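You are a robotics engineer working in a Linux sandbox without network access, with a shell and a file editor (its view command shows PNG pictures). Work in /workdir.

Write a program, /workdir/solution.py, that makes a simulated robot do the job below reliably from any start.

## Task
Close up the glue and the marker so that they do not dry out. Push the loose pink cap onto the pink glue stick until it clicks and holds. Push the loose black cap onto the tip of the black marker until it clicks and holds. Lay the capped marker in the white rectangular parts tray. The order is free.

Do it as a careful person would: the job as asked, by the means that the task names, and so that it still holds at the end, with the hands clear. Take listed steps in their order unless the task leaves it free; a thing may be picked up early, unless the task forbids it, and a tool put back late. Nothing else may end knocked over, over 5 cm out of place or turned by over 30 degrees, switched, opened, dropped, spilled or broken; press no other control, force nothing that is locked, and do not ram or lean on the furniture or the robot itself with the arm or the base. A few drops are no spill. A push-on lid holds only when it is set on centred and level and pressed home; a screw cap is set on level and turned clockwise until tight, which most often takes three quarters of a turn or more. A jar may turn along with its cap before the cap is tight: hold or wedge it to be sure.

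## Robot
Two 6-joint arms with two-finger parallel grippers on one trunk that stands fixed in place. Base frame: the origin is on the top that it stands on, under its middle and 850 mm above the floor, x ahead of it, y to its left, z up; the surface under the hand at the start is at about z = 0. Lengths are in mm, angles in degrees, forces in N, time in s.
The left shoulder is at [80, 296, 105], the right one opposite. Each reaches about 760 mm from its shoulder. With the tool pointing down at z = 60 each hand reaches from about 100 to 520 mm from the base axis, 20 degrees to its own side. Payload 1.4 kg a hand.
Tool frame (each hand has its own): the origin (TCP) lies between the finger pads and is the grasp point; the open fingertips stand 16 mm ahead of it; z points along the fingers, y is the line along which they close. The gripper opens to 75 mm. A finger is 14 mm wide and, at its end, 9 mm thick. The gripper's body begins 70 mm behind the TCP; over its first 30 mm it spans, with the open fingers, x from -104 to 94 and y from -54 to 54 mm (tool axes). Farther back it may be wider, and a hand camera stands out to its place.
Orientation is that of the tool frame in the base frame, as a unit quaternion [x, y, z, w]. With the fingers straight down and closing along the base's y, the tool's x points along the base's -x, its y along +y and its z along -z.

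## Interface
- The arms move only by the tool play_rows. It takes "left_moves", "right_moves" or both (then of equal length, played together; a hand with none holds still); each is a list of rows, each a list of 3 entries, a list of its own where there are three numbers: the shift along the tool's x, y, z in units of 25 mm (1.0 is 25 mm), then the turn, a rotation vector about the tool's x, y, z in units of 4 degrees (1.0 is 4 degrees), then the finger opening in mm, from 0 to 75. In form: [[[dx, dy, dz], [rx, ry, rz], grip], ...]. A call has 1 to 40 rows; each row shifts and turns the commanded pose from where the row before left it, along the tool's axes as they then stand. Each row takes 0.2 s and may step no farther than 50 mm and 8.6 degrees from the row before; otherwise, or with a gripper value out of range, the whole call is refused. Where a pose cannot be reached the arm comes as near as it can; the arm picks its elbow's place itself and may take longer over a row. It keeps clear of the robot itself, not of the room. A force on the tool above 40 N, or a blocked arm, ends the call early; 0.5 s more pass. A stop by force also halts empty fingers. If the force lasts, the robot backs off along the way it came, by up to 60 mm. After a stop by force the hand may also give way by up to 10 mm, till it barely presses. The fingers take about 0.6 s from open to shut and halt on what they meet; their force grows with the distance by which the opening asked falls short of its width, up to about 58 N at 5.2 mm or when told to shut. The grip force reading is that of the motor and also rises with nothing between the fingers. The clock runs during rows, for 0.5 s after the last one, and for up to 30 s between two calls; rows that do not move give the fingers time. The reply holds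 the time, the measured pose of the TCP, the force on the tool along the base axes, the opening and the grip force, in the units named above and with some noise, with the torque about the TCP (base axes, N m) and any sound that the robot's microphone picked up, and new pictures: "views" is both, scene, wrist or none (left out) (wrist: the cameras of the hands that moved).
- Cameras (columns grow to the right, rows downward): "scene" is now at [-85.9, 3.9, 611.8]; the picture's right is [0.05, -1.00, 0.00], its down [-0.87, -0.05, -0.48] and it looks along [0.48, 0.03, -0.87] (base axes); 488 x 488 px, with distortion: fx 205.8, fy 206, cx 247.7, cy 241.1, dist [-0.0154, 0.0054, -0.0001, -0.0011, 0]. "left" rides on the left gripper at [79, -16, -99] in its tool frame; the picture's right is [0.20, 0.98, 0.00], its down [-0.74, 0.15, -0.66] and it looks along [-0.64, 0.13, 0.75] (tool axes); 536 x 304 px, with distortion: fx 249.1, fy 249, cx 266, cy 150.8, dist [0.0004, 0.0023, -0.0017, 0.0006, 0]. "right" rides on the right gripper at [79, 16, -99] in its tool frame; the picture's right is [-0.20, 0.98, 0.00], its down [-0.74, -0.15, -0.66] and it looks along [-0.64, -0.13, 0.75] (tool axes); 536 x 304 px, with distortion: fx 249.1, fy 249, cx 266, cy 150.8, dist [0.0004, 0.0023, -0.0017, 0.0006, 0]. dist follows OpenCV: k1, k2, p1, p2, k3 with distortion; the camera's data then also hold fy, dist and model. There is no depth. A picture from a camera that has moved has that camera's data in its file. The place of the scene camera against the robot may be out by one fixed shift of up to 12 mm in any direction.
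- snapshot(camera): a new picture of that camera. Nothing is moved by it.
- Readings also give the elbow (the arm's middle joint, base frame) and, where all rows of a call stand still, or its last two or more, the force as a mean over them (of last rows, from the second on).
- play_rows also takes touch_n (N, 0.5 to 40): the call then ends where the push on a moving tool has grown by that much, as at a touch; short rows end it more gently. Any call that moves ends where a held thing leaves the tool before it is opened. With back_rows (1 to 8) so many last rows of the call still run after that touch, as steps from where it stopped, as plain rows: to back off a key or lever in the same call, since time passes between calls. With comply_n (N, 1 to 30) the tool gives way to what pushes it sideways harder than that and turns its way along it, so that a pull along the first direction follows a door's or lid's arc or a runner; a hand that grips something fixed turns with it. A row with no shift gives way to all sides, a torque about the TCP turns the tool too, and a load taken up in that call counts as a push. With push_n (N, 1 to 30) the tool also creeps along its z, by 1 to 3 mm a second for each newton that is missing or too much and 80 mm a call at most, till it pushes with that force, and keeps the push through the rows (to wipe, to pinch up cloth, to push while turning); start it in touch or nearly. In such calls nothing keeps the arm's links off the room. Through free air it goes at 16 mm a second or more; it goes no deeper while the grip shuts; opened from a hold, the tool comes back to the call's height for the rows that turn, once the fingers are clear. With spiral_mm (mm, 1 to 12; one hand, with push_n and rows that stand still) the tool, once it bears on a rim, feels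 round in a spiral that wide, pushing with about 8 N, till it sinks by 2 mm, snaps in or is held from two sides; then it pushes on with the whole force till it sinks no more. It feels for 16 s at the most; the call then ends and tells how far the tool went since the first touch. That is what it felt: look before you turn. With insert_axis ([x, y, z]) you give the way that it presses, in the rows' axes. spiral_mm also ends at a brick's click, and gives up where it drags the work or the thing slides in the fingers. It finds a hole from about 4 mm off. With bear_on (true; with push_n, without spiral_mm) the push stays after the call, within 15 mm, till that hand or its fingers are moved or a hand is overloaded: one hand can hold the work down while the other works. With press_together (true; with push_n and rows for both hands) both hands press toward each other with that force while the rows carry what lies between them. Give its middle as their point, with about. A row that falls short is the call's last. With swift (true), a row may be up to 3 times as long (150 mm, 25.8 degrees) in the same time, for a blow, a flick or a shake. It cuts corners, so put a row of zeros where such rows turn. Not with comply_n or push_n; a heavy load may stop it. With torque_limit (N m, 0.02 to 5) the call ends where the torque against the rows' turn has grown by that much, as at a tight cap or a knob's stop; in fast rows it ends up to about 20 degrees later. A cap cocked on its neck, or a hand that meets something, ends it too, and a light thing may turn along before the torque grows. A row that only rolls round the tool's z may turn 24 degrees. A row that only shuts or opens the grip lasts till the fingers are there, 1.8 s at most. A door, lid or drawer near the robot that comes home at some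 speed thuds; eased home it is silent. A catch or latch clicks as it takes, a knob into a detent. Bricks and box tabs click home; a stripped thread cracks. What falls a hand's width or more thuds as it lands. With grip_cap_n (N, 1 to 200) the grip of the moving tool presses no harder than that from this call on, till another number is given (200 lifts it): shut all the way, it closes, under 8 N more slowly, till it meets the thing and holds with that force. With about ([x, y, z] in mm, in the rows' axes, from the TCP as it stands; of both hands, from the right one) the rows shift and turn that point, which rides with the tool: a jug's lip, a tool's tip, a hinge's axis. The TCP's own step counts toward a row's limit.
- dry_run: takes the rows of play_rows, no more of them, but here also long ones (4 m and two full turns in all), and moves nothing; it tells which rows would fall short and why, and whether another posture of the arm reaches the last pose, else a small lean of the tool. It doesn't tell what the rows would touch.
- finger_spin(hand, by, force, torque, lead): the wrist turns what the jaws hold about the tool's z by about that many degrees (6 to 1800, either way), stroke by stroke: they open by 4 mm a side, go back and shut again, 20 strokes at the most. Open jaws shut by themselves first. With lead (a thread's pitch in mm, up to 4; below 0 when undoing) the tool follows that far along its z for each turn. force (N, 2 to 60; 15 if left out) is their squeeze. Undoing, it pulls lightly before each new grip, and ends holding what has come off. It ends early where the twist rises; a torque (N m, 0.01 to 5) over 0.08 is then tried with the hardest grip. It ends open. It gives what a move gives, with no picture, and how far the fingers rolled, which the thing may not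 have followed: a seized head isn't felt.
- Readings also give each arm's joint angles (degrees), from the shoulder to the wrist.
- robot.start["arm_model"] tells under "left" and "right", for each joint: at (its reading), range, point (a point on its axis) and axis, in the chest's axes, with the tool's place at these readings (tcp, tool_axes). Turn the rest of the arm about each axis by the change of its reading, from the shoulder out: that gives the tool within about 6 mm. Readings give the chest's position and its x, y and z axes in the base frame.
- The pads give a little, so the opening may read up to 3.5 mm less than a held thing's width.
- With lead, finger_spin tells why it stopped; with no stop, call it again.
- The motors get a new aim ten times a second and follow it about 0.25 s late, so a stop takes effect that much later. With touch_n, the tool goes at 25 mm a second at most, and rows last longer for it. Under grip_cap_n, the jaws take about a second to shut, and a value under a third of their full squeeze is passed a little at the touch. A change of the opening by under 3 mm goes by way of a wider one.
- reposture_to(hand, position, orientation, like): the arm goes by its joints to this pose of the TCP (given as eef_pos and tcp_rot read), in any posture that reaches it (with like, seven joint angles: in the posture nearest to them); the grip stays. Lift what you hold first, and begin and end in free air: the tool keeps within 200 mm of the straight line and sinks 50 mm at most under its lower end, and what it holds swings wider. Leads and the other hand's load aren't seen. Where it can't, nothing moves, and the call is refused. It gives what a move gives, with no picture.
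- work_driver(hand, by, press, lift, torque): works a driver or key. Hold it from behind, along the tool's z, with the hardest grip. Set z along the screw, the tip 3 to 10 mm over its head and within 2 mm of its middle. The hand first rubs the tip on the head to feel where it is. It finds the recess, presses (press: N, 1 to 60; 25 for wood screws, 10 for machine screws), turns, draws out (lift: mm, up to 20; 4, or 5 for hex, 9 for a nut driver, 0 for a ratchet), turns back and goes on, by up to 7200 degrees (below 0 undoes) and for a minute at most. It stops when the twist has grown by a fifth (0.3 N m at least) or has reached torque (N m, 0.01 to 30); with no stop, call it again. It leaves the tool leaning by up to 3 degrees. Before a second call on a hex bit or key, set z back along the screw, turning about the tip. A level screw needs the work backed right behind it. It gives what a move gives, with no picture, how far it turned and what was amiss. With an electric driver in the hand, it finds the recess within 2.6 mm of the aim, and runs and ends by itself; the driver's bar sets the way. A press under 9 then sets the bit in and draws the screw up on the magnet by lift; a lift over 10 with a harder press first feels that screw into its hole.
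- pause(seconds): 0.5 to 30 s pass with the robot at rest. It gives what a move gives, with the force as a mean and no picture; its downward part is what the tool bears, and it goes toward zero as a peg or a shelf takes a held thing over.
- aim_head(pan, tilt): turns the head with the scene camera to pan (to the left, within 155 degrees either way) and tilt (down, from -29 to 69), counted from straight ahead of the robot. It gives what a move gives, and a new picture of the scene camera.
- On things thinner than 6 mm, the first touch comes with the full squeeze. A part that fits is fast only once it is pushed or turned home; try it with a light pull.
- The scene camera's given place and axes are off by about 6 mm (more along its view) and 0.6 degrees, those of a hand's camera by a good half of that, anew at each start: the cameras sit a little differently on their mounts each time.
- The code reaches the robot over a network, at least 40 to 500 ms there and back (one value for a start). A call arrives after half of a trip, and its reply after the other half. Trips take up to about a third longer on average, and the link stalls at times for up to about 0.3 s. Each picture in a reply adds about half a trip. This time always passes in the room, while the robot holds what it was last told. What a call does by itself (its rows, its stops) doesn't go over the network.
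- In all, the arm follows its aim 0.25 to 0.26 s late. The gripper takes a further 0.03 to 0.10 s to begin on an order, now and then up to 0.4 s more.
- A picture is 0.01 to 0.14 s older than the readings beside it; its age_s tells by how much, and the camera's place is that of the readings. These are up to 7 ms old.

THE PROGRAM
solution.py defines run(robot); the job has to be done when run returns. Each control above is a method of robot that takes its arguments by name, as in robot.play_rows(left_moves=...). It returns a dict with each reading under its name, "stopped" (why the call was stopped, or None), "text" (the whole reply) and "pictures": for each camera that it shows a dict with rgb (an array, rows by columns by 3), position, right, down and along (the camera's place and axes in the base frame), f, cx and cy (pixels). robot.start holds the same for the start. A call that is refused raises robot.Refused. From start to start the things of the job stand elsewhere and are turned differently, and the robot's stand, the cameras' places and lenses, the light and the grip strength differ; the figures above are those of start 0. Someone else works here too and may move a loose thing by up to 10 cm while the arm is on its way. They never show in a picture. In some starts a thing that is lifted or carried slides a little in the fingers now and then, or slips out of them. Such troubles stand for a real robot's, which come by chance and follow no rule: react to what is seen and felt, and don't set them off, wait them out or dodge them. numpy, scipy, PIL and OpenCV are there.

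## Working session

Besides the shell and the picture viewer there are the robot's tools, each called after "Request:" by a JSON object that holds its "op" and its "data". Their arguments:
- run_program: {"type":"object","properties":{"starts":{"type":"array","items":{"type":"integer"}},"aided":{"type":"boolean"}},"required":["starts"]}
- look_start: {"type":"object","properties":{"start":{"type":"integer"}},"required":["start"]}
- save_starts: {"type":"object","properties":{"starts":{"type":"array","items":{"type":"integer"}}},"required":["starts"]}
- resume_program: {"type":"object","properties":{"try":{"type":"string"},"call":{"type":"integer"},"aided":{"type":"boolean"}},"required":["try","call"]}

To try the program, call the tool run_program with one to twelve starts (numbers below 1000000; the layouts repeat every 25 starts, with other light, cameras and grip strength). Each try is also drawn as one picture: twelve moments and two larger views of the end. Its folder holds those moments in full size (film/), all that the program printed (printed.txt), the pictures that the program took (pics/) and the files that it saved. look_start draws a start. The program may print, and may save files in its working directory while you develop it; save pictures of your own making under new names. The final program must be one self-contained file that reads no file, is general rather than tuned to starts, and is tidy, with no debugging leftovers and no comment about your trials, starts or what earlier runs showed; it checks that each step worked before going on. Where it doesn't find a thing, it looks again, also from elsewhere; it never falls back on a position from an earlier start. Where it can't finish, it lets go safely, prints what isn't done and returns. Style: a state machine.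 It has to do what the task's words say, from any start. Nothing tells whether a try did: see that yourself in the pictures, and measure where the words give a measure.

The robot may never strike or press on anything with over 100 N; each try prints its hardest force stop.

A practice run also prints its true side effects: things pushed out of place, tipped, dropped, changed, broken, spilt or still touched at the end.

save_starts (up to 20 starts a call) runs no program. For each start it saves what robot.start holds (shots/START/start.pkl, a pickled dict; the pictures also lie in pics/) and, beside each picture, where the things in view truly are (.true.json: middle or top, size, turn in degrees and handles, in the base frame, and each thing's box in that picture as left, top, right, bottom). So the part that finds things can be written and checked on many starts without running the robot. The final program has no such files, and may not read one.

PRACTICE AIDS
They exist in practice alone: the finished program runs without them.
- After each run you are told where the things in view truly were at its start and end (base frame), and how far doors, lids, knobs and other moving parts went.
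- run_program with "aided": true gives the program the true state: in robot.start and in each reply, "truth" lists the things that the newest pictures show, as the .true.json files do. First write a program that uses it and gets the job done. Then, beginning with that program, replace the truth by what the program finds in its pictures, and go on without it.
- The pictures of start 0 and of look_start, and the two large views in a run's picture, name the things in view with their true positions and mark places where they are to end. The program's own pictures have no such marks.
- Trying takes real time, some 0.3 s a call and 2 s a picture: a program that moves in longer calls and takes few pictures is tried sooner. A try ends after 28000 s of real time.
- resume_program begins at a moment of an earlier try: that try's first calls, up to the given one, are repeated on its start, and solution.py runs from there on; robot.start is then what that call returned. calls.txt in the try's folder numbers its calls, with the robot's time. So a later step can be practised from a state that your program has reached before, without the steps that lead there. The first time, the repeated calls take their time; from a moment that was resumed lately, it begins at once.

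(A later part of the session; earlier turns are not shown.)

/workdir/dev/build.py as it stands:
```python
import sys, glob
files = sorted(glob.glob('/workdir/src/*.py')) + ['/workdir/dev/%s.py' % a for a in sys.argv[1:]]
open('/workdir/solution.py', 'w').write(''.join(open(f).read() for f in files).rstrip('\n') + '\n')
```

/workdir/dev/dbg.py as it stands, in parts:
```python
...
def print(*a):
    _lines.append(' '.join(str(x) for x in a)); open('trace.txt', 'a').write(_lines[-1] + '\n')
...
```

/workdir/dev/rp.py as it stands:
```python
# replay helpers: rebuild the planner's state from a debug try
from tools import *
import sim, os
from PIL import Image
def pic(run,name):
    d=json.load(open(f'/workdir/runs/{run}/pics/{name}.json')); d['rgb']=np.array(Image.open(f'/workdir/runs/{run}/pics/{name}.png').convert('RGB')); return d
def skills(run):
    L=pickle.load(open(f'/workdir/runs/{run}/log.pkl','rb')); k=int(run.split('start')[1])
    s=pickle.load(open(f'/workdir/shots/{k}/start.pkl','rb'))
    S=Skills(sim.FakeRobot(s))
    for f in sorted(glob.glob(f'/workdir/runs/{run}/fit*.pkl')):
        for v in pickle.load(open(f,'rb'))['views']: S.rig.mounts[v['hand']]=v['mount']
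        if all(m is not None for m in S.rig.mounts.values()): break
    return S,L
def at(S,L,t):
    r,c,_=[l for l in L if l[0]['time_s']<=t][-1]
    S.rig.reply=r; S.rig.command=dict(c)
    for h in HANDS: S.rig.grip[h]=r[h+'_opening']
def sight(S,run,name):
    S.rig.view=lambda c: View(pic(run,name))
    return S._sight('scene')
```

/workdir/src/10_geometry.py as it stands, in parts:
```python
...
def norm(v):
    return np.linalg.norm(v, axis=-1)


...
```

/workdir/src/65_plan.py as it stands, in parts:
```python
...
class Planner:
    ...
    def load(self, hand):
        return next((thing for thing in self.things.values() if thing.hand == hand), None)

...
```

View /tmp/a.png

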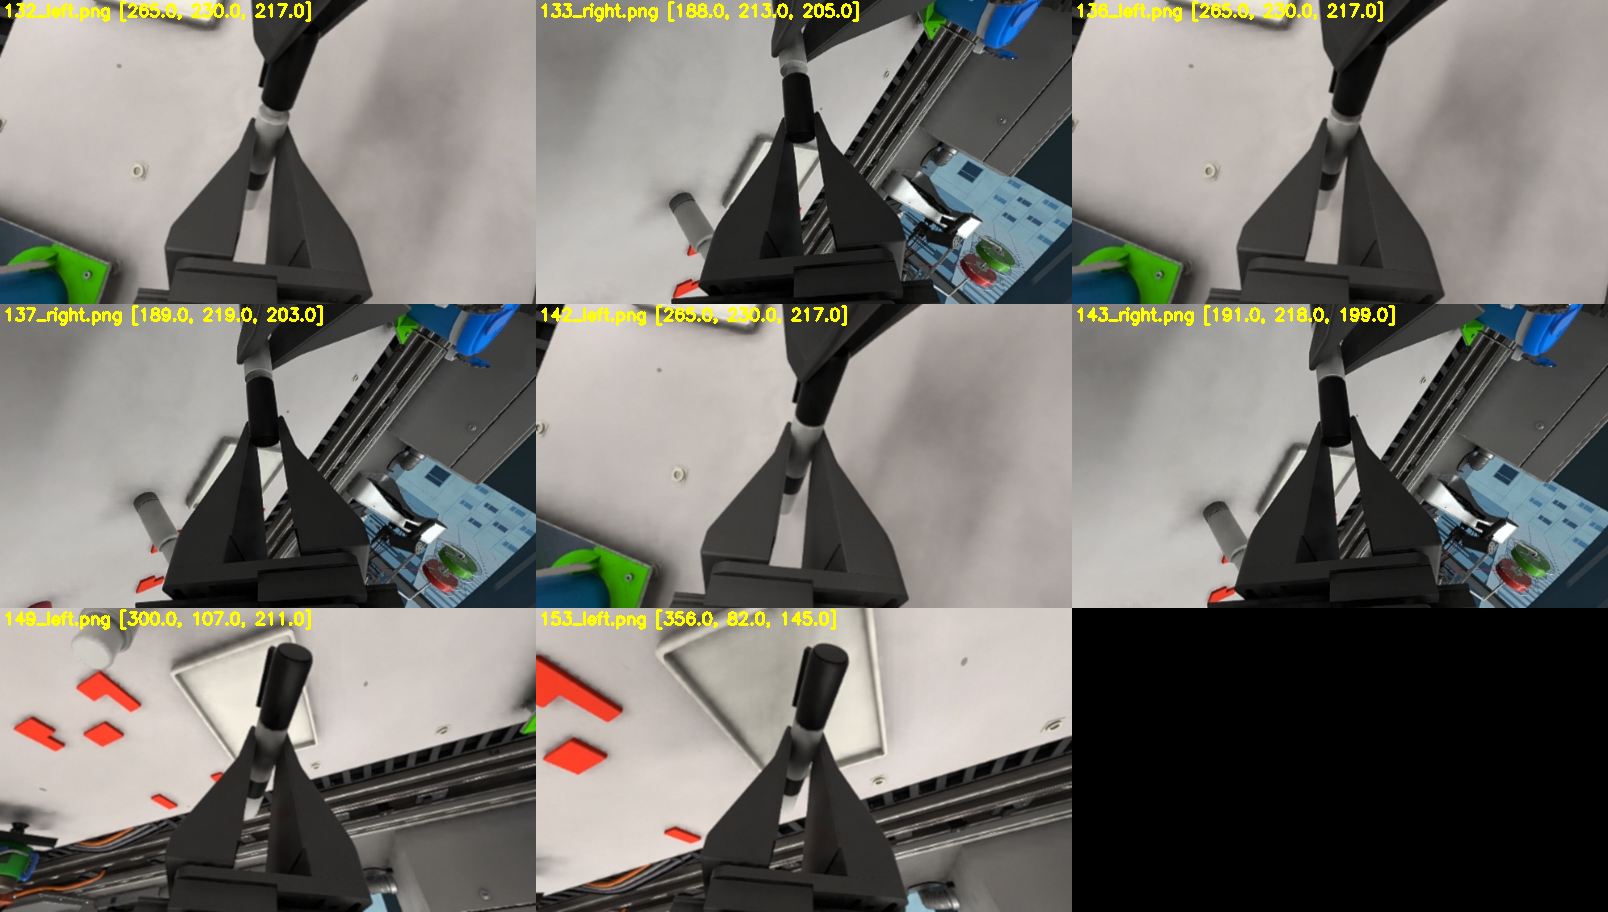

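```bash
cd /workdir; cat > /tmp/lay.py <<'EOF'
import pickle,glob,numpy as np,re
from scipy.spatial.transform import Rotation as R
rows=[]
for f in sorted(glob.glob('runs/03[0-9]_*/log.pkl')+glob.glob('runs/04*/log.pkl')):
    try: L=pickle.load(open(f,'rb'))
    except Exception as e: continue
    for i in range(6,len(L)):
        r,c,h=L[i]; p=L[i-1][0]
        if len(h)!=1: continue
        h=h[0]
        if 11<p[h+'_opening']<17.5 and 22<r[h+'_opening']<30 and r[h+'_eef_pos'][2]<45 and r[h+'_eef_pos'][0]>390:
            M=R.from_quat(r[h+'_tcp_rot']).as_matrix()
            fz=[L[k][0][h+'_wrist_force'][2] for k in range(i-6,i+1)]
            z=[L[k][0][h+'_eef_pos'][2] for k in range(i-5,i+1)]
            rows.append((fz[-1],f.split('/')[1],np.round(fz).astype(int).tolist(),np.round(np.diff(z),1).tolist(),round(np.degrees(np.arcsin(M[2,1]))),round(np.linalg.norm(r[h+'_wrist_force']))))
rows.sort(reverse=True)
print(len(rows))
for r in rows[:14]: print(r[1:])
print('...')
for r in rows[len(rows)//2:len(rows)//2+5]: print(r[1:])
print(np.percentile([r[0] for r in rows],[10,50,75,90,100]), np.percentile([abs(r[4]) for r in rows],[10,50,75,90,100]))
EOF
python /tmp/lay.py
```

```text
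60
('039_start112', [0, 1, 2, 0, 1, 2, 5], [-4.9, 0.8, -1.6, -1.8, -0.2], 9, 6)
('030_start58', [-2, 2, 0, -1, 1, 4, 5], [-1.9, 1.1, -1.2, -1.9, -0.1], 2, 6)
('030_start54', [0, -3, 0, 0, 1, 0, 5], [-22.0, -3.7, -2.0, -1.6, 2.2], -28, 6)
('036_start97', [1, -1, -1, -1, 1, 1, 4], [1.9, 2.5, -2.5, -2.7, 1.4], -20, 7)
('031_start76', [-1, 1, -1, 0, 0, 0, 4], [-4.4, 1.2, -2.3, -1.3, 2.8], -34, 6)
('036_start89', [-2, 1, 1, 5, 4, 4, 4], [-0.7, -0.7, -0.4, 0.5, 2.4], 26, 6)
('031_start84', [0, -1, 2, 0, 1, -1, 3], [-2.7, -1.4, -1.5, -1.8, 0.2], -16, 4)
('036_start93', [1, -1, 2, 1, 1, 1, 3], [-26.2, -4.4, -1.5, -1.8, -1.5], 17, 6)
('039_start120', [0, 1, 2, 0, -1, 1, 3], [-3.0, -27.9, -1.8, -1.3, 1.2], 23, 4)
('031_start86', [-1, 0, -2, 0, 2, 5, 3], [-3.8, 0.9, -2.5, -0.5, 0.8], -14, 5)
('031_start83', [2, 4, 4, 1, 4, 6, 3], [0.3, 0.5, -0.5, -1.0, -2.0], -10, 3)
('039_start110', [1, -1, 0, 0, 0, 1, 3], [1.0, 2.0, -0.7, -1.1, -0.2], -31, 3)
('038_start94', [1, 0, 0, -1, 2, 2, 3], [-1.9, 0.2, -0.7, -1.9, 1.4], -19, 4)
('031_start87', [0, 3, 3, 0, 4, 6, 3], [-2.9, -0.4, -0.7, -1.1, -1.6], 16, 4)
...
('036_start94', [0, 2, 0, -1, 0, 0, 1], [-3.3, -1.2, -0.6, -1.1, -0.1], -14, 2)
('036_start90', [-2, 3, 4, 7, 11, 5, 1], [-2.7, -0.5, -0.4, 0.4, 2.0], -5, 3)
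('031_start85', [-1, -3, 1, -1, 1, 5, 1], [-27.7, -1.9, -2.1, -1.0, 0.3], -12, 2)
('043_start138', [1, 3, -1, 2, 0, -1, 1], [0.8, -0.4, -0.7, 0.5, 2.0], -23, 1)
('038_start107', [-1, 1, 0, 0, 1, 0, 1], [0.8, -0.3, -1.4, -2.7, 1.8], -32, 3)
[-0.51  1.1   2.4   3.33  5.1 ] [ 6.9 15.5 23.  28.1 39. ]
```

```bash
cd /workdir; cat > solution.py <<'EOF'
import numpy as np
def show(tag, r):
    print(tag, r['left_eef_pos'], r['left_tcp_rot'], 'F', r['left_wrist_force'], 'M', r['left_moment'], 'open', r['left_opening'], r['left_grasp_force'], r.get('stopped'), r.get('heard'))
    for t in r.get('truth', []):
        if t['name'] in ('marker', 'piece tray', 'marker cap', 'puzzle tray'): print('   ', {k: v for k, v in t.items() if k != 'box'})
def run(robot):
    show('start', robot.start)
    show('snap', {**robot.start, **robot.snapshot(camera='left')})
    robot.snapshot(camera='scene')
    for g in (26.6, 26.6):
        r = robot.play_rows(left_moves=[[[0,0,0],[0,0,0],g]], views='wrist'); show('open', r)
EOF
```

```text
(no output)
```

Request:
{"op": "resume_program", "data": {"try": "044_start1025", "call": 134, "aided": true}}

```text
start 1025: the program ran to its end; ended at 337 s after 4 calls; force stops 0; side effects: none; picture: runs/045_start1025/film.png
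truly, at the start (base frame, mm): glue stick middle [336.0, 17.0, 44.0], turned -61.0 degrees; marker middle [290.0, 129.0, 8.0], turned 0.0 degrees; piece tray top [470.0, 57.0, 6.0], turned 178.0 degrees; coffee spoon middle [445.0, 343.0, 93.0], turned -111.0 degrees; marker cap middle [320.0, 191.0, 18.0], turned -90.0 degrees; suction tool middle [525.0, -358.0, 60.0], turned -152.0 degrees; cup lid middle [457.0, 390.0, 120.0], turned -100.0 degrees; stepped puzzle piece middle [411.0, -162.0, 3.0], turned -174.0 degrees; lid stopper middle [438.0, 398.0, 132.0], turned to 0.0 degrees (shut 0.0, open 80.0); cup pallet middle [250.0, -355.0, 25.0], turned -90.0 degrees; cup middle [452.0, 382.0, 76.0], turned -100.0 degrees; puzzle tray middle [470.0, 57.0, 8.0], turned 178.0 degrees; puzzle tile middle [435.0, -109.0, 3.0], turned -84.0 degrees; glue cap middle [270.0, -140.0, 19.0], turned -90.0 degrees; lid stopper middle [555.0, 379.0, 132.0], turned to 0.0 degrees (shut 0.0, open 80.0); coffee spoon middle [596.0, 352.0, 93.0], turned -67.0 degrees
truly, at the end (base frame, mm): glue stick middle [336.0, 17.0, 44.0], turned -61.0 degrees; marker middle [462.0, 65.0, 14.0], turned -126.0 degrees; piece tray top [469.0, 57.0, 6.0], turned 178.0 degrees; puzzle tray middle [469.0, 57.0, 8.0], turned 178.0 degrees; marker cap middle [418.0, 92.0, 15.0], turned 57.0 degrees; L-shaped puzzle piece middle [399.0, -64.0, 3.0], turned -172.0 degrees; puzzle bar middle [579.0, -38.0, 3.0], turned -178.0 degrees; cup pallet middle [250.0, -355.0, 25.0], turned -90.0 degrees; puzzle tile middle [435.0, -109.0, 3.0], turned -84.0 degrees; stepped puzzle piece middle [411.0, -162.0, 3.0], turned -174.0 degrees; puzzle bar middle [588.0, -146.0, 3.0], turned -176.0 degrees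; glue cap middle [270.0, -140.0, 19.0], turned -90.0 degrees; suction tool middle [525.0, -358.0, 60.0], turned -152.0 degrees; cup middle [452.0, 382.0, 76.0], turned -100.0 degrees; cup lid middle [457.0, 390.0, 120.0], turned -100.0 degrees; lid stopper middle [555.0, 379.0, 132.0], turned to 0.0 degrees (shut 0.0, open 80.0)
truly, parts that move: lid stopper turns from 0 (shut) to 80 (open) degrees: 0 at the start, 0 to 0 on the way, 0 at the end; lid stopper turns from 0 (shut) to 80 (open) degrees: 0 at the start, 0 to 0 on the way, 0 at the end; lid stopper turns from 0 (shut) to 80 (open) degrees: 0 at the start, 0 to 0 on the way, 0 at the end
start [464.2, 59.7, 30.8] [0.3, 0.944, 0.064, 0.123] F [4.8, -3.1, 4.5] M [0.15, 0.2, 0.02] open 14.0 57.8 None None
    {'name': 'marker', 'centre': [461.0, 65.0, 18.0], 'size': [16.0, 16.0, 117.0], 'yaw': -115.0, 'tilt': 94, 'foot_top_z': [3.0, 33.0]}
    {'name': 'piece tray', 'top': [469.0, 57.0, 7.0], 'size': [142.0, 102.0], 'yaw': 178.0}
    {'name': 'puzzle tray', 'centre': [469.0, 57.0, 9.0], 'size': [150.0, 110.0, 12.0], 'yaw': 178.0, 'tilt': 2, 'foot_top_z': [0.0, 18.0]}
    {'name': 'marker cap', 'centre': [417.0, 92.0, 15.0], 'size': [19.0, 16.0, 35.0], 'yaw': 57.0, 'tilt': 90, 'foot_top_z': [5.0, 24.0]}
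snap [464.2, 59.7, 30.8] [0.3, 0.944, 0.064, 0.123] F [4.8, -3.1, 4.5] M [0.15, 0.2, 0.02] open 14.0 57.8 None None
    {'name': 'marker', 'centre': [461.0, 65.0, 18.0], 'size': [16.0, 16.0, 117.0], 'yaw': -115.0, 'tilt': 94, 'foot_top_z': [3.0, 33.0]}
    {'name': 'piece tray', 'top': [469.0, 57.0, 7.0], 'size': [142.0, 102.0], 'yaw': 178.0}
    {'name': 'puzzle tray', 'centre': [469.0, 57.0, 9.0], 'size': [150.0, 110.0, 12.0], 'yaw': 178.0, 'tilt': 2, 'foot_top_z': [0.0, 18.0]}
    {'name': 'marker cap', 'centre': [417.0, 92.0, 15.0], 'size': [19.0, 16.0, 35.0], 'yaw': 57.0, 'tilt': 90, 'foot_top_z': [5.0, 24.0]}
open [464.1, 59.5, 31.0] [0.3, 0.944, 0.064, 0.123] F [0.0, -0.1, 0.1] M [-0.02, 0.0, 0.03] open 26.3 0.1 None None
    {'name': 'marker', 'centre': [462.0, 65.0, 14.0], 'size': [16.0, 16.0, 117.0], 'yaw': -126.0, 'tilt': 89, 'foot_top_z': [2.0, 26.0]}
    {'name': 'piece tray', 'top': [469.0, 57.0, 6.0], 'size': [142.0, 102.0], 'yaw': 178.0}
    {'name': 'puzzle tray', 'centre': [469.0, 57.0, 8.0], 'size': [150.0, 110.0, 12.0], 'yaw': 178.0, 'tilt': 1, 'foot_top_z': [0.0, 16.0]}
    {'name': 'marker cap', 'centre': [418.0, 92.0, 15.0], 'size': [19.0, 16.0, 35.0], 'yaw': 57.0, 'tilt': 89, 'foot_top_z': [5.0, 25.0]}
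open [464.1, 59.6, 31.0] [0.3, 0.944, 0.064, 0.123] F [0.2, 0.2, -0.4] M [0.0, 0.01, 0.0] open 26.3 0.1 None None
    {'name': 'marker', 'centre': [462.0, 65.0, 14.0], 'size': [16.0, 16.0, 117.0], 'yaw': -126.0, 'tilt': 89, 'foot_top_z': [2.0, 26.0]}
    {'name': 'piece tray', 'top': [469.0, 57.0, 6.0], 'size': [142.0, 102.0], 'yaw': 178.0}
    {'name': 'puzzle tray', 'centre': [469.0, 57.0, 8.0], 'size': [150.0, 110.0, 12.0], 'yaw': 178.0, 'tilt': 1, 'foot_top_z': [0.0, 16.0]}
    {'name': 'marker cap', 'centre': [418.0, 92.0, 15.0], 'size': [19.0, 16.0, 35.0], 'yaw': 57.0, 'tilt': 89, 'foot_top_z': [5.0, 25.0]}
```

```bash
cd /workdir; cat > solution.py <<'EOF'
def run(robot):
    r = robot.start
    print(r['left_eef_pos'], r['left_tcp_rot'], 'F', r['left_wrist_force'], 'M', r['left_moment'], 'open', r['left_opening'], r['left_grasp_force'], r.get('stopped'), r.get('heard'))
    s = robot.snapshot(camera='left')
    for t in s.get('truth', []):
        if t['name'] in ('marker', 'marker cap', 'puzzle tray'): print('   ', {k: v for k, v in t.items() if k != 'box'})
    robot.snapshot(camera='scene')
EOF
ls runs/044_start1025 runs/044_start1025/film; cat runs/044_start1025/printed.txt | cut -c1-120
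```

```text
runs/044_start1025:
calls.txt
film
film.png
pics
printed.txt
solution.py

runs/044_start1025/film:
00_0s.png
01_27s.png
02_56s.png
03_85s.png
04_124s.png
05_150s.png
06_193s.png
07_236s.png
08_297s.png
09_345s.png
10_431s.png
11_468s.png
MEET: the marker is not where it was expected
RECOVER: a move ended early (stopped in row 1 (left hand): the held thing left the tool; the commanded pose is now the m
RECOVER: the marker is not in the left hand
LAY: a move ended early (stopped in row 1 (left hand): the force on the tool passed its limit at 40 N (the readings are 
```

Request:
{"op": "resume_program", "data": {"try": "044_start1025", "call": 136, "aided": true}}

```text
start 1025: the program ran to its end; ended at 338 s after 2 calls; force stops 0; side effects: none; picture: runs/046_start1025/film.png
truly, at the start (base frame, mm): glue stick middle [336.0, 17.0, 44.0], turned -61.0 degrees; marker middle [290.0, 129.0, 8.0], turned 0.0 degrees; piece tray top [470.0, 57.0, 6.0], turned 178.0 degrees; coffee spoon middle [445.0, 343.0, 93.0], turned -111.0 degrees; marker cap middle [320.0, 191.0, 18.0], turned -90.0 degrees; suction tool middle [525.0, -358.0, 60.0], turned -152.0 degrees; cup lid middle [457.0, 390.0, 120.0], turned -100.0 degrees; stepped puzzle piece middle [411.0, -162.0, 3.0], turned -174.0 degrees; lid stopper middle [438.0, 398.0, 132.0], turned to 0.0 degrees (shut 0.0, open 80.0); cup pallet middle [250.0, -355.0, 25.0], turned -90.0 degrees; cup middle [452.0, 382.0, 76.0], turned -100.0 degrees; puzzle tray middle [470.0, 57.0, 8.0], turned 178.0 degrees; puzzle tile middle [435.0, -109.0, 3.0], turned -84.0 degrees; glue cap middle [270.0, -140.0, 19.0], turned -90.0 degrees; lid stopper middle [555.0, 379.0, 132.0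], turned to 0.0 degrees (shut 0.0, open 80.0); coffee spoon middle [596.0, 352.0, 93.0], turned -67.0 degrees
truly, at the end (base frame, mm): glue stick middle [336.0, 17.0, 44.0], turned -61.0 degrees; marker middle [462.0, 65.0, 14.0], turned -126.0 degrees; piece tray top [469.0, 57.0, 6.0], turned 178.0 degrees; marker cap middle [418.0, 92.0, 15.0], turned 56.0 degrees; puzzle tray middle [469.0, 57.0, 8.0], turned 178.0 degrees; cup pallet middle [250.0, -355.0, 25.0], turned -90.0 degrees; L-shaped puzzle piece middle [399.0, -64.0, 3.0], turned -172.0 degrees; puzzle tile middle [435.0, -109.0, 3.0], turned -84.0 degrees; puzzle bar middle [579.0, -38.0, 3.0], turned -178.0 degrees; glue cap middle [270.0, -140.0, 19.0], turned -90.0 degrees; stepped puzzle piece middle [411.0, -162.0, 3.0], turned -174.0 degrees; puzzle bar middle [588.0, -146.0, 3.0], turned -176.0 degrees; suction tool middle [525.0, -358.0, 60.0], turned -152.0 degrees; cup pallet middle [510.0, 444.0, 26.0], turned -90.0 degrees; cup lid middle [451.0, 494.0, 120.0], turned 141.0 degrees; cup middle [446.0, 502.0, 76.0], turned 141.0 degrees
truly, parts that move: lid stopper turns from 0 (shut) to 80 (open) degrees: 0 at the start, 0 to 0 on the way, 0 at the end; lid stopper turns from 0 (shut) to 80 (open) degrees: 0 at the start, 0 to 0 on the way, 0 at the end; lid stopper turns from 0 (shut) to 80 (open) degrees: 0 at the start, 0 to 0 on the way, 0 at the end
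[401.0, 78.7, 129.9] [0.291, 0.949, 0.05, 0.113] F [3.6, -1.3, 1.3] M [0.04, -0.05, -0.04] open 40.0 0.0 None None
    {'name': 'marker', 'centre': [462.0, 65.0, 14.0], 'size': [16.0, 16.0, 117.0], 'yaw': -126.0, 'tilt': 89, 'foot_top_z': [2.0, 26.0]}
    {'name': 'marker cap', 'centre': [418.0, 92.0, 15.0], 'size': [19.0, 16.0, 35.0], 'yaw': 56.0, 'tilt': 89, 'foot_top_z': [5.0, 25.0]}
    {'name': 'puzzle tray', 'centre': [469.0, 57.0, 8.0], 'size': [150.0, 110.0, 12.0], 'yaw': 178.0, 'tilt': 1, 'foot_top_z': [0.0, 16.0]}
```

```bash
cd /workdir; python dev/build.py; cmp solution.py bak/solution_044.py && cmp solution.py runs/044_start1035/solution.py && echo same; python - <<'EOF'
import cv2,numpy as np,json,glob
rows=[]
for k in (1026,1027,1030,1033,1034,1035):
    fs=sorted(glob.glob(f'runs/044_start{k}/pics/*_scene.png'))
    print(k,[f.split('/')[-1][:3] for f in fs])
    T=[]
    for f in fs[1:3]:
        im=cv2.imread(f)[130:330,90:330]; im=cv2.resize(im,None,fx=1.6,fy=1.6,interpolation=cv2.INTER_CUBIC)
        cv2.putText(im,f'{k} '+f.split('/')[-1][:3],(3,16),0,0.55,(0,255,255),2); T.append(im)
    rows.append(np.hstack(T))
cv2.imwrite('/tmp/a.png',np.vstack([np.hstack(rows[i:i+2]) for i in (0,2,4)]))
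EOF
```

```text
same
1026 ['000', '009', '010', '021', '022', '237']
1027 ['000', '009', '019', '020', '216']
1030 ['000', '009', '020', '205']
1033 ['000', '009', '020', '239']
1034 ['000', '009', '019', '066', '366']
1035 ['000', '009', '018', '219']
```

View /tmp/a.png

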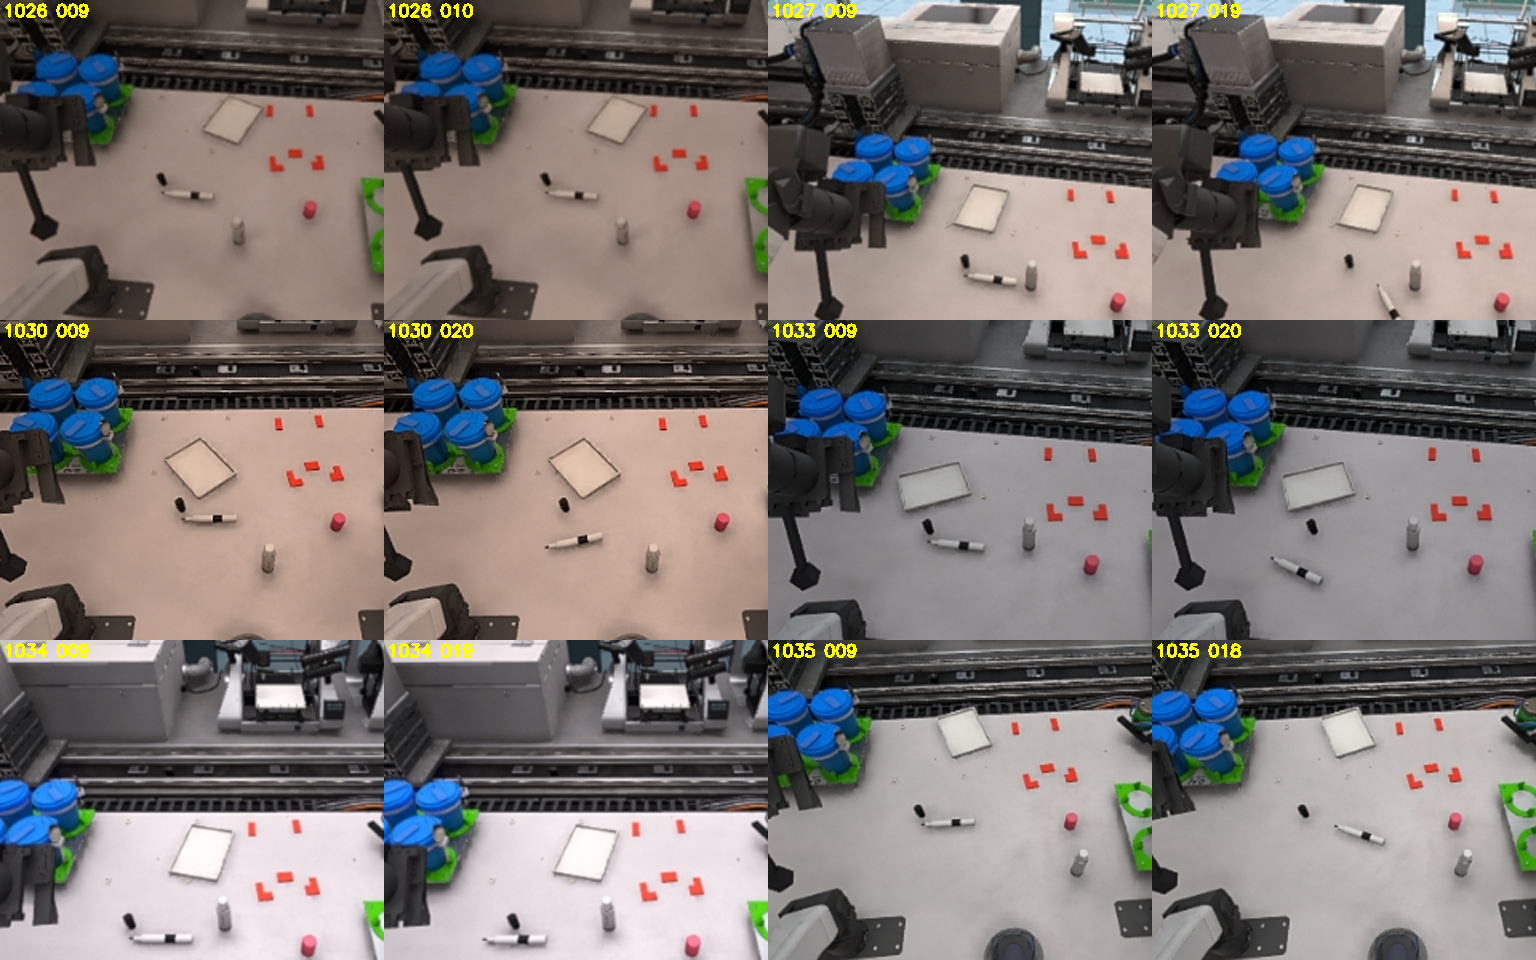

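View /workdir/runs/044_start1034/film.png

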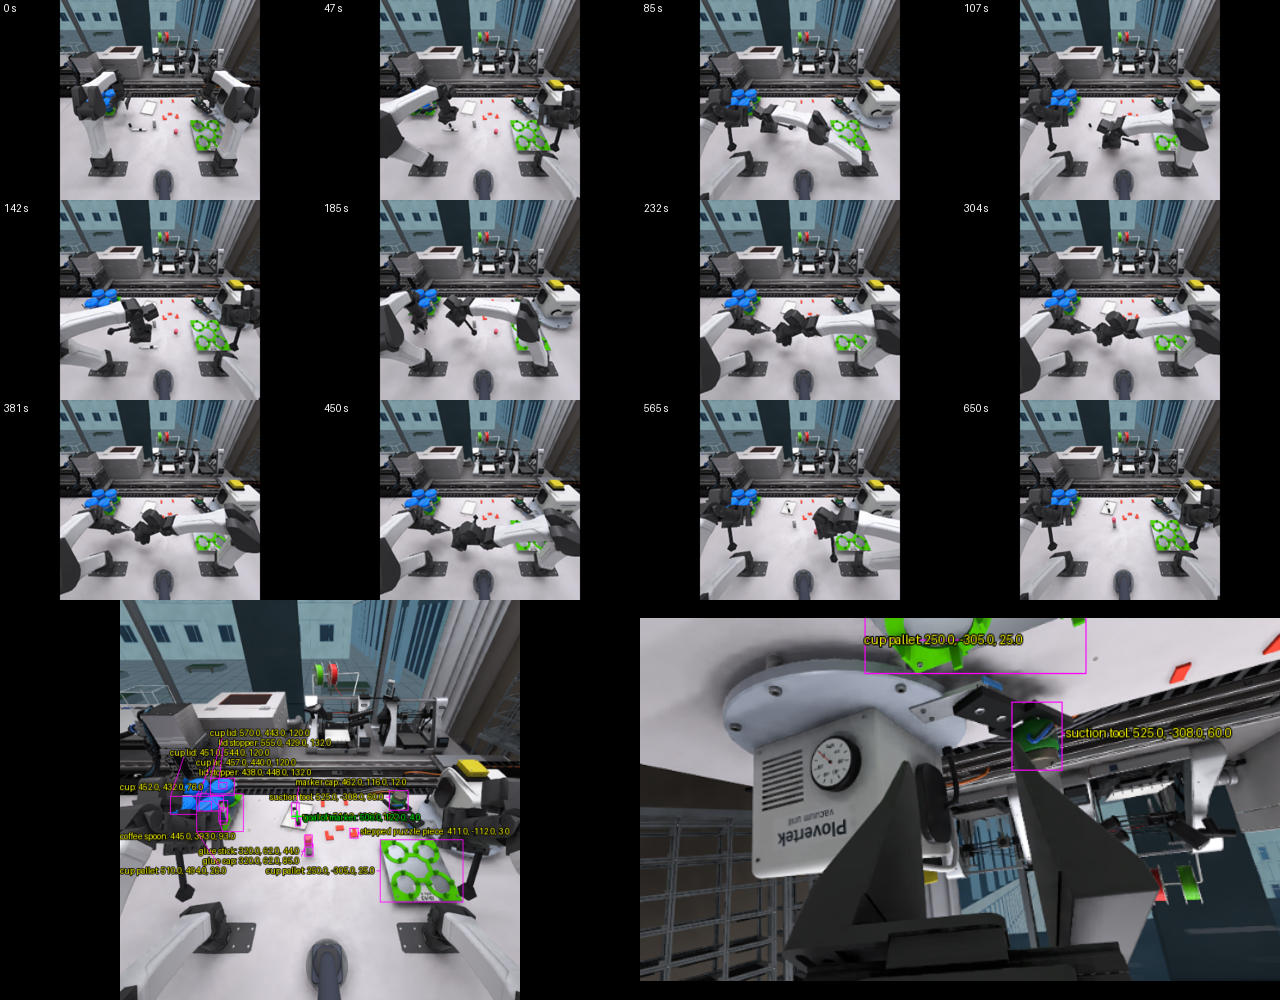

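```bash
cd /workdir; python - <<'EOF'
import cv2,numpy as np,json,glob
d='runs/044_start1034/pics/'
L=[f for f in sorted(glob.glob(d+'*_left.png')) if 100<=int(f.split('/')[-1][:3])<=298]
print([f.split('/')[-1][:3] for f in L])
T=[]
for f in L[:44]:
    n=int(f.split('/')[-1][:3]); g=d+'%03d_right.png'%(n+1)
    r=cv2.imread(g)
    if r is None: continue
    a=cv2.imread(f)[40:170,225:325]; b=r[20:150,210:310]
    im=np.hstack([a,b]); im=(255*(im/255)**0.75).astype(np.uint8)
    cv2.putText(im,str(n),(3,12),0,0.45,(0,0,255),1); T.append(im)
s=cv2.imread('runs/044_start1026/pics/021_scene.png')[200:330,130:330]; cv2.putText(s,'1026 021',(3,12),0,0.45,(0,0,255),1); T.append(s)
while len(T)%7: T.append(0*T[0])
cv2.imwrite('/tmp/a.png',np.vstack([np.hstack(T[i:i+7]) for i in range(0,len(T),7)]))
EOF
head -30 dev/t73.py
```

```text
['102', '107', '112', '117', '120', '129', '140', '143', '147', '150', '152', '156', '162', '167', '175', '177', '191', '193', '196', '198', '201', '205', '208', '212', '219', '224', '233', '241', '243', '248', '250', '256', '261', '264', '272', '281', '286', '292', '294']
from rp import *
import sys
def campose(d): 
    u,_,vt=np.linalg.svd(np.column_stack([d[k] for k in ("right","down","along")])); return frame(u@vt,d['position'])
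def nominal(k):
    s=pickle.load(open(f'/workdir/shots/{k}/start.pkl','rb')); return s,{h:mkview(s,h).mount for h in HANDS}
run=sys.argv[1]; k=int(run.split('start')[1]); place=eval(sys.argv[2]); ns=[int(a) for a in sys.argv[3:]]
s=pickle.load(open(f'/workdir/shots/{k%25}/start.pkl','rb'))
S=Skills(sim.FakeRobot(s)); rig=S.rig
nom={h:inverse(tool_of(s,h))@campose(s['pictures'][h]) for h in HANDS}
names=sorted(os.path.basename(f)[:-4] for f in glob.glob(f'/workdir/runs/{run}/pics/*.png'))
def view(n,h,op,mount=None):
    d=pic(run,n); return View(d,h,campose(d)@inverse(nom[h]),mount,op)
for h in HANDS:
    a,b=[n for n in names if n.endswith(h)][1:3]
    rig.mounts[h],sup=calibrate_mount([view(a,h,75),view(b,h,25)])
def held(shape,sl,h):
    g=GRIPS[shape]; ax=g.sense*(about(Y,sl)@Z); return Thing(shape,axis_frame(ax,8*Z-g.station*ax,Y),h)
things=None; tiles=[]
for n in ns:
    V={'left':view(f'{n:03d}_left','left',75,rig.mounts['left']),'right':view(f'{n+1:03d}_right','right',23.5,rig.mounts['right'])}
    for h in HANDS: sim.setpose(rig,h,V[h].tool)
    first=things is None
    if first: things=[find_load(V['right'],held(GLUE_CAP,27,'right')),Thing(GLUE,offset(place))]
    else:
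        pre=S._mouth(GLUE_CLOSURE)
    F=best_fit(list(V.values()),things,45 if first else 4,rig.errors,[]); things=F.things
    rig.errors.update(F.errors); S.things[GLUE_CAP],S.things[GLUE]=things
    m=S._mouth(GLUE_CLOSURE)
    print(n,'pre',None if first else (round(pre[0],1),pre[1].round(1)),'got',round(m[0],1),m[1].round(1),round(m[2],1),[round(float(x),2) for x in F.support.values()],F.errors['left'].round(1),F.errors['right'].round(1), V['left'].tool[:3,3].round(1))[ WARN:0@0.198] global loadsave.cpp:275 findDecoder imread_('runs/044_start1034/pics/153_right.png'): can't open/read file: check file path/integrity
[ WARN:0@0.228] global loadsave.cpp:275 findDecoder imread_('runs/044_start1034/pics/168_right.png'): can't open/read file: check file path/integrity
[ WARN:0@0.241] global loadsave.cpp:275 findDecoder imread_('runs/044_start1034/pics/178_right.png'): can't open/read file: check file path/integrity
```

View /tmp/a.png

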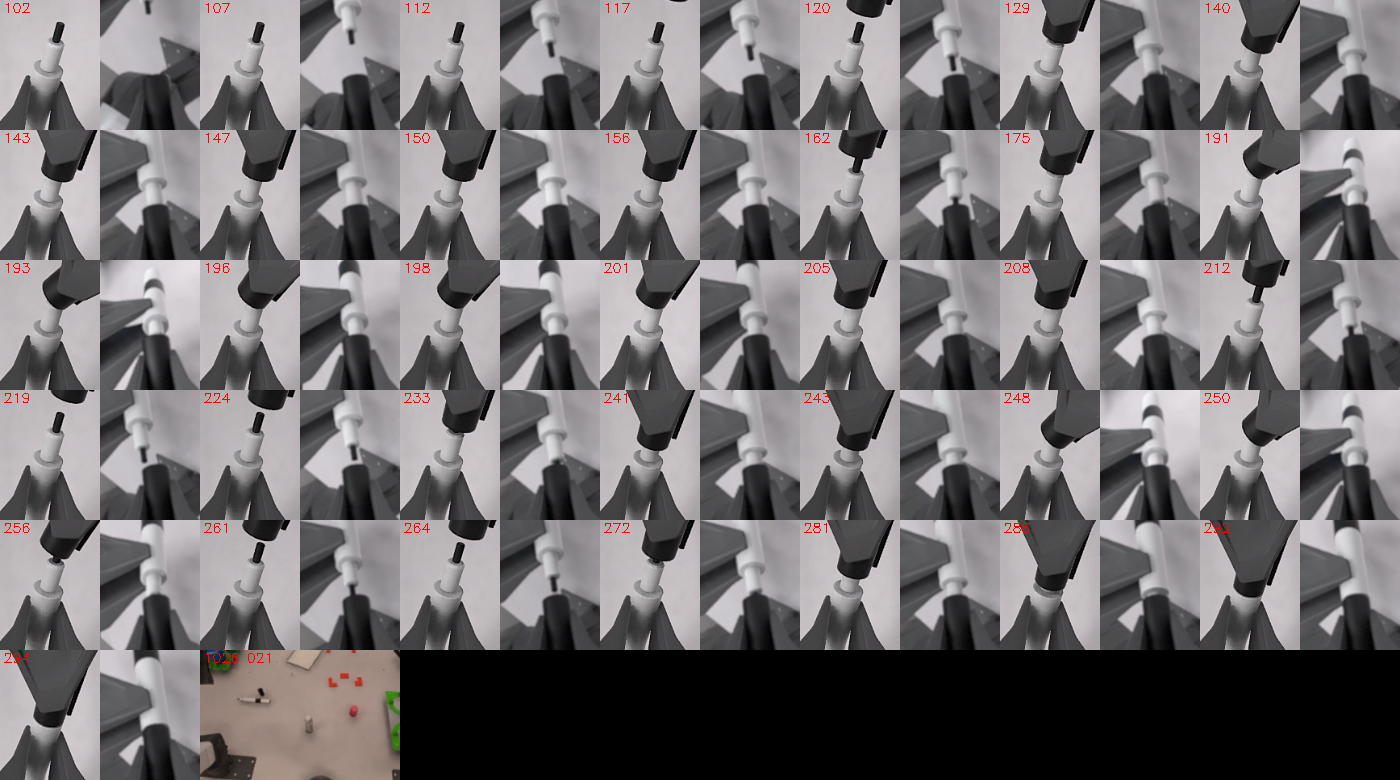

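```bash
cd /workdir/dev; cat t72.py | head -40; ls ../runs/044_start1034/pics/*.png | xargs -n1 basename | awk -F_ '$1>=78 && $1<=296' | sed 's/_left.png/l/;s/_right.png/r/' | tr '\n' ' '; cat ../src/35_fit.py
```

```text
from rp import *
run='041_start1014'
s=pickle.load(open('/workdir/shots/14/start.pkl','rb'))
r=pickle.load(open('/workdir/runs/042_start1014/r.pkl','rb'))
S=Skills(sim.FakeRobot(s)); rig=S.rig
def campose(d): 
    u,_,vt=np.linalg.svd(np.column_stack([d[k] for k in ("right","down","along")])); return frame(u@vt,d['position'])
nom={h:inverse(tool_of(r,h))@campose(pic('042_start1014',n)) for h,n in (('left','143_left'),('right','144_right'))}
def view(run,n,h,op,mount=None):
    d=pic(run,n); return View(d,h,campose(d)@inverse(nom[h]),mount,op)
for h,a,b in (('left','002_left','005_left'),('right','003_right','006_right')):
    rig.mounts[h],sup=calibrate_mount([view(run,a,h,75),view(run,b,h,25)]); print(h,sup)
V={'left':view(run,'136_left','left',14.3,rig.mounts['left']),'right':view(run,'137_right','right',14.3,rig.mounts['right'])}
for h in HANDS: sim.setpose(rig,h,V[h].tool,14.3); print(h,V[h].tool[:3,3], rig.chains[h].solve(V[h].tool)[0])
def held(shape,sl,h):
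    g=GRIPS[shape]; ax=g.sense*(about(Y,sl)@Z); return Thing(shape,axis_frame(ax,8*Z-g.station*ax,Y),h)
mk=find_load(V['left'],held(MARKER,103,'left')); bc=find_load(V['right'],held(MARKER_CAP,30,'right'))
F=best_fit(list(V.values()),[bc,mk],45,rig.errors,[])
print(F.support,F.errors)
rig.errors.update(F.errors); S.things[MARKER_CAP],S.things[MARKER]=F.things
print('mouth',S._mouth(MARKER_CLOSURE))
S.things.clear(); S.things[CLOSED_MARKER]=Thing(CLOSED_MARKER,F.things[1].pose,'left'); S.things[GLUE]=Thing(GLUE,offset((217,-98,0)));S.things[GLUE_CAP]=Thing(GLUE_CAP,offset((270,-190,0)))
rig.grip.update(left=0,right=37.4)
pair=Pair(rig,{'left':14.3,'right':37.4})
def gaps(T):
    return [round(float(pair.clearance({'left':a[None],'right':b[None]})[0]),1) for a,b in ((rig.tool('left'),T),(erred(rig.tool('left'),F.errors['left']),erred(T,F.errors['right'])))]
print('seated',gaps(rig.tool('right')))
sim.setpose(rig,'right',rig.tool('right')@BACK,37.4); print('back',gaps(rig.tool('right')))
pickle.dump((S,F.errors),open('/tmp/s1014.pkl','wb')) if 0 else 0
print('after stop',gaps(tool_of(r,'right')))
for k in range(4):
    route=S.planner.route('right',PARK['right'])
    print(len(route),[gaps(T) for T in route[:14]]); print([T[:3,3].round() for T in route[:12:2]])
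082l 087r 089r 092r 098r 102l 103r 107l 108r 112l 113r 117l 118r 120l 121r 129l 130r 140l 141r 143l 144r 147l 148r 150l 151r 152l 154r 156l 157r 162l 163r 167l 169r 175l 176r 177l 179r 191l 192r 193l 194r 196l 197r 198l 199r 201l 202r 205l 206r 208l 209r 212l 213r 219l 220r 224l 225r 233l 234r 241l 242r 243l 244r 248l 249r 250l 251r 256l 257r 261l 262r 264l 265r 272l 273r 281l 282r 286l 287r 292l 293r 294l 295r # ---------------------------------------------------------------- fitting things to pictures

ARM_DOUBT = np.array([10.0, 10.0, 7.0, 2.5, 2.5, 2.5])
ON_TABLE = np.array([5.0, 5.0, 0.3, 0.3, 0.3, 10.0])
IN_HAND = np.array([3.0, 0.6, 3.0, 1.0, 6.0, 1.0])


def erred(tool, error):
    """The true pose of a tool that is off its reading by a shift and a turn."""
    return frame(turn(error[3:]) @ tool[:3, :3], tool[:3, 3] + error[:3])


class Thing:
    """A shape with its pose: in the tool frame of the hand that holds it, or in the base frame."""

    def __init__(self, shape, pose, hand=None):
        self.shape, self.pose, self.hand = shape, pose, hand

    @property
    def axis(self):
        return self.pose[..., :3, 2]

    @property
    def upright(self):
        return np.all(np.abs(self.axis[..., 2]) > 0.7)

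    def point(self, height):
        return self.pose[..., :3, 3] + times(height, self.axis)

    @property
    def middle(self):
        return self.point(self.shape.length / 2)

    def matches(self, other):
        return (self.shape is other.shape and self.upright == other.upright
                and norm(self.middle - other.middle) < 25)

    def surface(self):
        return carry(self.pose, self.shape.surface())

    def distance(self, points):
        return self.shape.distance(carry(inverse(self.pose), points))

    def flipped(self):
        return Thing(self.shape, axis_frame(-self.axis, self.point(self.shape.length)), self.hand)

    def corrected(self, x):
        pivot = np.zeros(3) if self.hand else self.middle
        return Thing(self.shape, shifted(swung(self.pose, turn(x[3:]), pivot), x[:3]), self.hand)


def lying(shape, middle, yaw, incline=0.0):
    axis = about(Z, yaw) @ about(-Y, incline) @ X
    return Thing(shape, axis_frame(axis, middle - shape.length / 2 * axis, Z))


class Fit:
    """Poses of things and of the hands that see them, fitted together to the edges in the views.

    doubt is how far (mm) the things may lie from where they are expected, and errors how far
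    each hand was last found from its reading. late is a pair of hand and index of a thing: that
    camera seeks that thing only near where the rest puts it. Afterwards tools are the true tool
    poses, things the corrected things, placed the same in the base frame, and support[hand, i]
    the share of thing i's visible outline that this hand's view bears out.
    """

    def __init__(self, views, things, doubt, errors, others=(), late=None):
        self.views, self.given, self.others = views, things, others
        self.sigma = np.concatenate([ARM_DOUBT] * len(views)
                                    + [IN_HAND if t.hand else ON_TABLE for t in things])
        x = np.concatenate([errors[view.hand] for view in views] + [np.zeros(6)] * len(things))
        pairs = list(itertools.product(range(len(views)), range(len(things))))
        pairs.sort(key=lambda pair: (things[pair[1]].hand != views[pair[0]].hand,
                                     -things[pair[1]].shape.length))
        self.found, start = {}, x
        for rough, (v, t) in itertools.product((doubt, 12, 5) if doubt > 12 else (doubt,), pairs):
            if rough > 12 and (views[v].hand, t) == late:
                continue
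            own = things[t].hand == views[v].hand
            self._gather(x, v, t, doubt=min(rough, 10) if own else rough)
            for tolerance in (rough + 3, 3):
                x = refine(self._misfit, x, self.sigma, 0.1 * self._weights(), tolerance, start)
        for near in (4, 2.5, 1.5, 1.5):
            for v, t in pairs:
                self._gather(x, v, t, near=near)
            x = refine(self._misfit, x, self.sigma, 3.0 * self._weights(), near / 3)
        self.errors = {view.hand: x[6 * v:6 * v + 6] for v, view in enumerate(views)}
        self.tools, self.things, self.placed = self._unpack(x)
        self.support, self.count, self.poor = {}, {}, set()
        for (v, t), (points, edges, normals, weights) in self.found.items():
            pixels = views[v].project(carry(self.placed[t].pose, points), self._eye(self.tools, v))
            good = (np.abs(((pixels - edges) * normals).sum(1)) < 1.1) & (weights > 0.2)
            self.support[views[v].hand, t] = good.sum() / max(len(good), 1)
            self.count[views[v].hand, t] = int(good.sum())
            wanted = 0.85 if things[t].shape is TRAY and doubt > 10 else 0.66
            if len(good) > 20 and good.mean() < wanted:
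                self.poor.add((views[v].hand, t))

    def sees(self, hand, i):
        return self.support[hand, i] > 0.52 and self.count[hand, i] >= 12

    def merit(self):
        return sum(self.count[pair] * support + 25 * self.sees(*pair)
                   for pair, support in self.support.items())

    def hollowness(self, height):
        """How much lighter than its middle a cap's end is all round; None if it is not seen."""
        view, cap, eye = self.views[0], self.placed[0], self._eye(self.tools, 0)
        tone = view.even[..., 0] - (cap.shape is GLUE_CAP) * view.even[..., 1]

        def ring(radius, slide=0.0):
            return carry(cap.pose, radius * heading(np.arange(0, 360, 10.0)) + (height + slide) * Z)

        def contrast(slide):
            rim, core = (sample(tone, view.project(ring(radius, slide), eye))
                         for radius in (cap.shape.radius - 1.3, cap.shape.radius / 3))
            return np.percentile(rim, 15) / max(np.median(core), 0.01)

        edge = ring(cap.shape.radius + 1)
        hidden = self._hidden(self.tools, self.placed, 0, 0, edge)
        if hidden.any() or not view.inside(view.project(edge, eye)).all():
            return None
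        return max(map(contrast, np.arange(-4, 4.1, 0.5)))

    def _hidden(self, tools, placed, v, t, points):
        """Which points of thing t the fingers or other things hide in view v."""
        eye, hidden = self._eye(tools, v)[:3, 3], np.zeros(len(points), bool)
        for other in placed[:t] + placed[t + 1:] + list(self.others):
            back = inverse(other.pose)
            hidden |= other.shape.hides(carry(back, eye), carry(back, points), -0.3)
        for holder in self.views:
            back = inverse(tools[holder.hand])
            hidden |= fingers_hide(holder.opening, carry(back, eye), carry(back, points))
        return hidden

    def _unpack(self, x):
        blocks = x.reshape(-1, 6)
        tools = {view.hand: erred(view.tool, block) for view, block in zip(self.views, blocks)}
        things = [t.corrected(b) for t, b in zip(self.given, blocks[len(self.views):])]
        placed = [Thing(t.shape, tools[t.hand] @ t.pose) if t.hand else t for t in things]
        return tools, things, placed

    def _eye(self, tools, v):
        return tools[self.views[v].hand] @ self.views[v].mount

    def _gather(self, x, v, t, near=0.0, doubt=0.0):
        """Pair the visible outline of thing t with places in view v, as a whole or edge by edge."""
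        tools, _, placed = self._unpack(x)
        view, eye, pose = self.views[v], self._eye(tools, v), placed[t].pose
        local_eye = carry(inverse(pose), eye[:3, 3])
        points, tangents, outward, looks = placed[t].shape.outline(local_eye)
        world = carry(pose, points)
        pixels, normals = view.normals(world, tangents @ pose[:3, :3].T,
                                       outward @ pose[:3, :3].T, eye)
        hidden = placed[t].shape.hides(local_eye, points, -0.2)
        hidden |= self._hidden(tools, placed, v, t, world)
        share = doubt / np.median(norm(world - eye[:3, 3]))
        reach = int(min(3 + share * view.focus[0], 80))
        keep = ~hidden & view.inside(pixels, 6 - reach)
        points, pixels, normals, looks = points[keep], pixels[keep], normals[keep], looks[keep]
        if len(points) < 4:
            self.found[v, t] = (points, pixels, normals, np.zeros(len(points)))
        elif doubt:
            swing = 2 + doubt / (8 if placed[t].upright or placed[t].hand else 2)
            edges, score = match_outline(view, pixels, normals, looks, reach, swing,
                                         min(0.7 * share, 0.2))
            seen = view.inside(edges)
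            self.found[v, t] = (points, edges, normals, 1.0 * seen * (score > 3 + seen.sum() / 8))
        else:
            shift, contrast = find_edges(view, pixels, normals, looks, near)
            floor = np.where(np.isin(looks, (PLAIN, LIGHT)), 0.05, 0.12)
            self.found[v, t] = (points, pixels + normals * shift[:, None], normals,
                                np.clip(contrast, 0, None) ** 2 / (contrast ** 2 + floor ** 2))

    def _weights(self):
        return np.concatenate([found[3] for found in self.found.values()])

    def _misfit(self, x):
        tools, _, placed = self._unpack(x)
        return np.concatenate([
            ((self.views[v].project(carry(placed[t].pose, points), self._eye(tools, v)) - edges)
             * normals).sum(1) for (v, t), (points, edges, normals, _) in self.found.items()])


def find_load(view, load):
    """Where a thing is that has slid in the fingers of the hand whose view this is."""
    fits = [Fit([view], [load.corrected(np.r_[0, 0, 0, pivot * Y])], 10, {view.hand: np.zeros(6)})
            for pivot in range(-48, 49, 12)]
    return max(fits, key=Fit.merit).things[0]


def find_posture(view, shape, place):
    """How a thing stands or lies that is near a place on the table."""
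    postures = [Thing(shape, offset(place))]
    postures += [lying(shape, place + shape.radius * Z, yaw) for yaw in range(0, 180, 30)]
    return max((Fit([view], [posture], 40, {view.hand: np.zeros(6)}) for posture in postures),
               key=Fit.merit).things[0]


def best_fit(views, things, doubt, errors, others):
    """A Fit or, where that is poor, the best of several from other starts."""
    fit = Fit(views, things, doubt, errors, others)
    things = list(things)
    for view, (i, thing) in itertools.product(views, enumerate(things)):
        if thing.hand == view.hand and (view.hand, i) in fit.poor:
            things[i] = find_load(view, thing)
    wide = max(doubt, 20)
    starts = [(0 * X, wide, pair) for pair in sorted(fit.poor, reverse=True) if len(views) > 1]
    starts += [(0 * X, wide, None)]
    if len(views) == 1:
        starts += [(0 * X, 2 * doubt, None)] * (doubt > 20)
        starts += [(10 * way, wide, None) for way in (X, -X, Y, -Y)]
    for nudge, doubt, late in starts:
        if fit.poor:
            nudged = {hand: error + np.r_[nudge, 0, 0, 0] for hand, error in errors.items()}
            fit = max(fit, Fit(views, things, doubt, nudged, others, late), key=Fit.merit)
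    return fit


def fingers_hide(opening, eye, points, grow=1.0):
    """Which of the points the fingers hide from eye; all in the tool frame."""
    share = np.linspace(0, 1, 60) ** 1.5
    x, y, z = np.moveaxis(points[:, None] + share[:, None] * (eye - points)[:, None], -1, 0)
    out = np.abs(y) - opening / 2
    finger = ((z < 18 + grow) & (z > -65) & (x < 7 + grow) & (x > -8 - grow + 0.7 * (z - 18))
              & (out > 0.5 - grow) & (out < np.interp(z, (-50, -11, 18), (25, 7.6, 3)) + grow))
    body = (z <= -58) & (z > -170) & (x < 10) & (x > -100) & (np.abs(y) < 56)
    return (finger | body).any(1)
```

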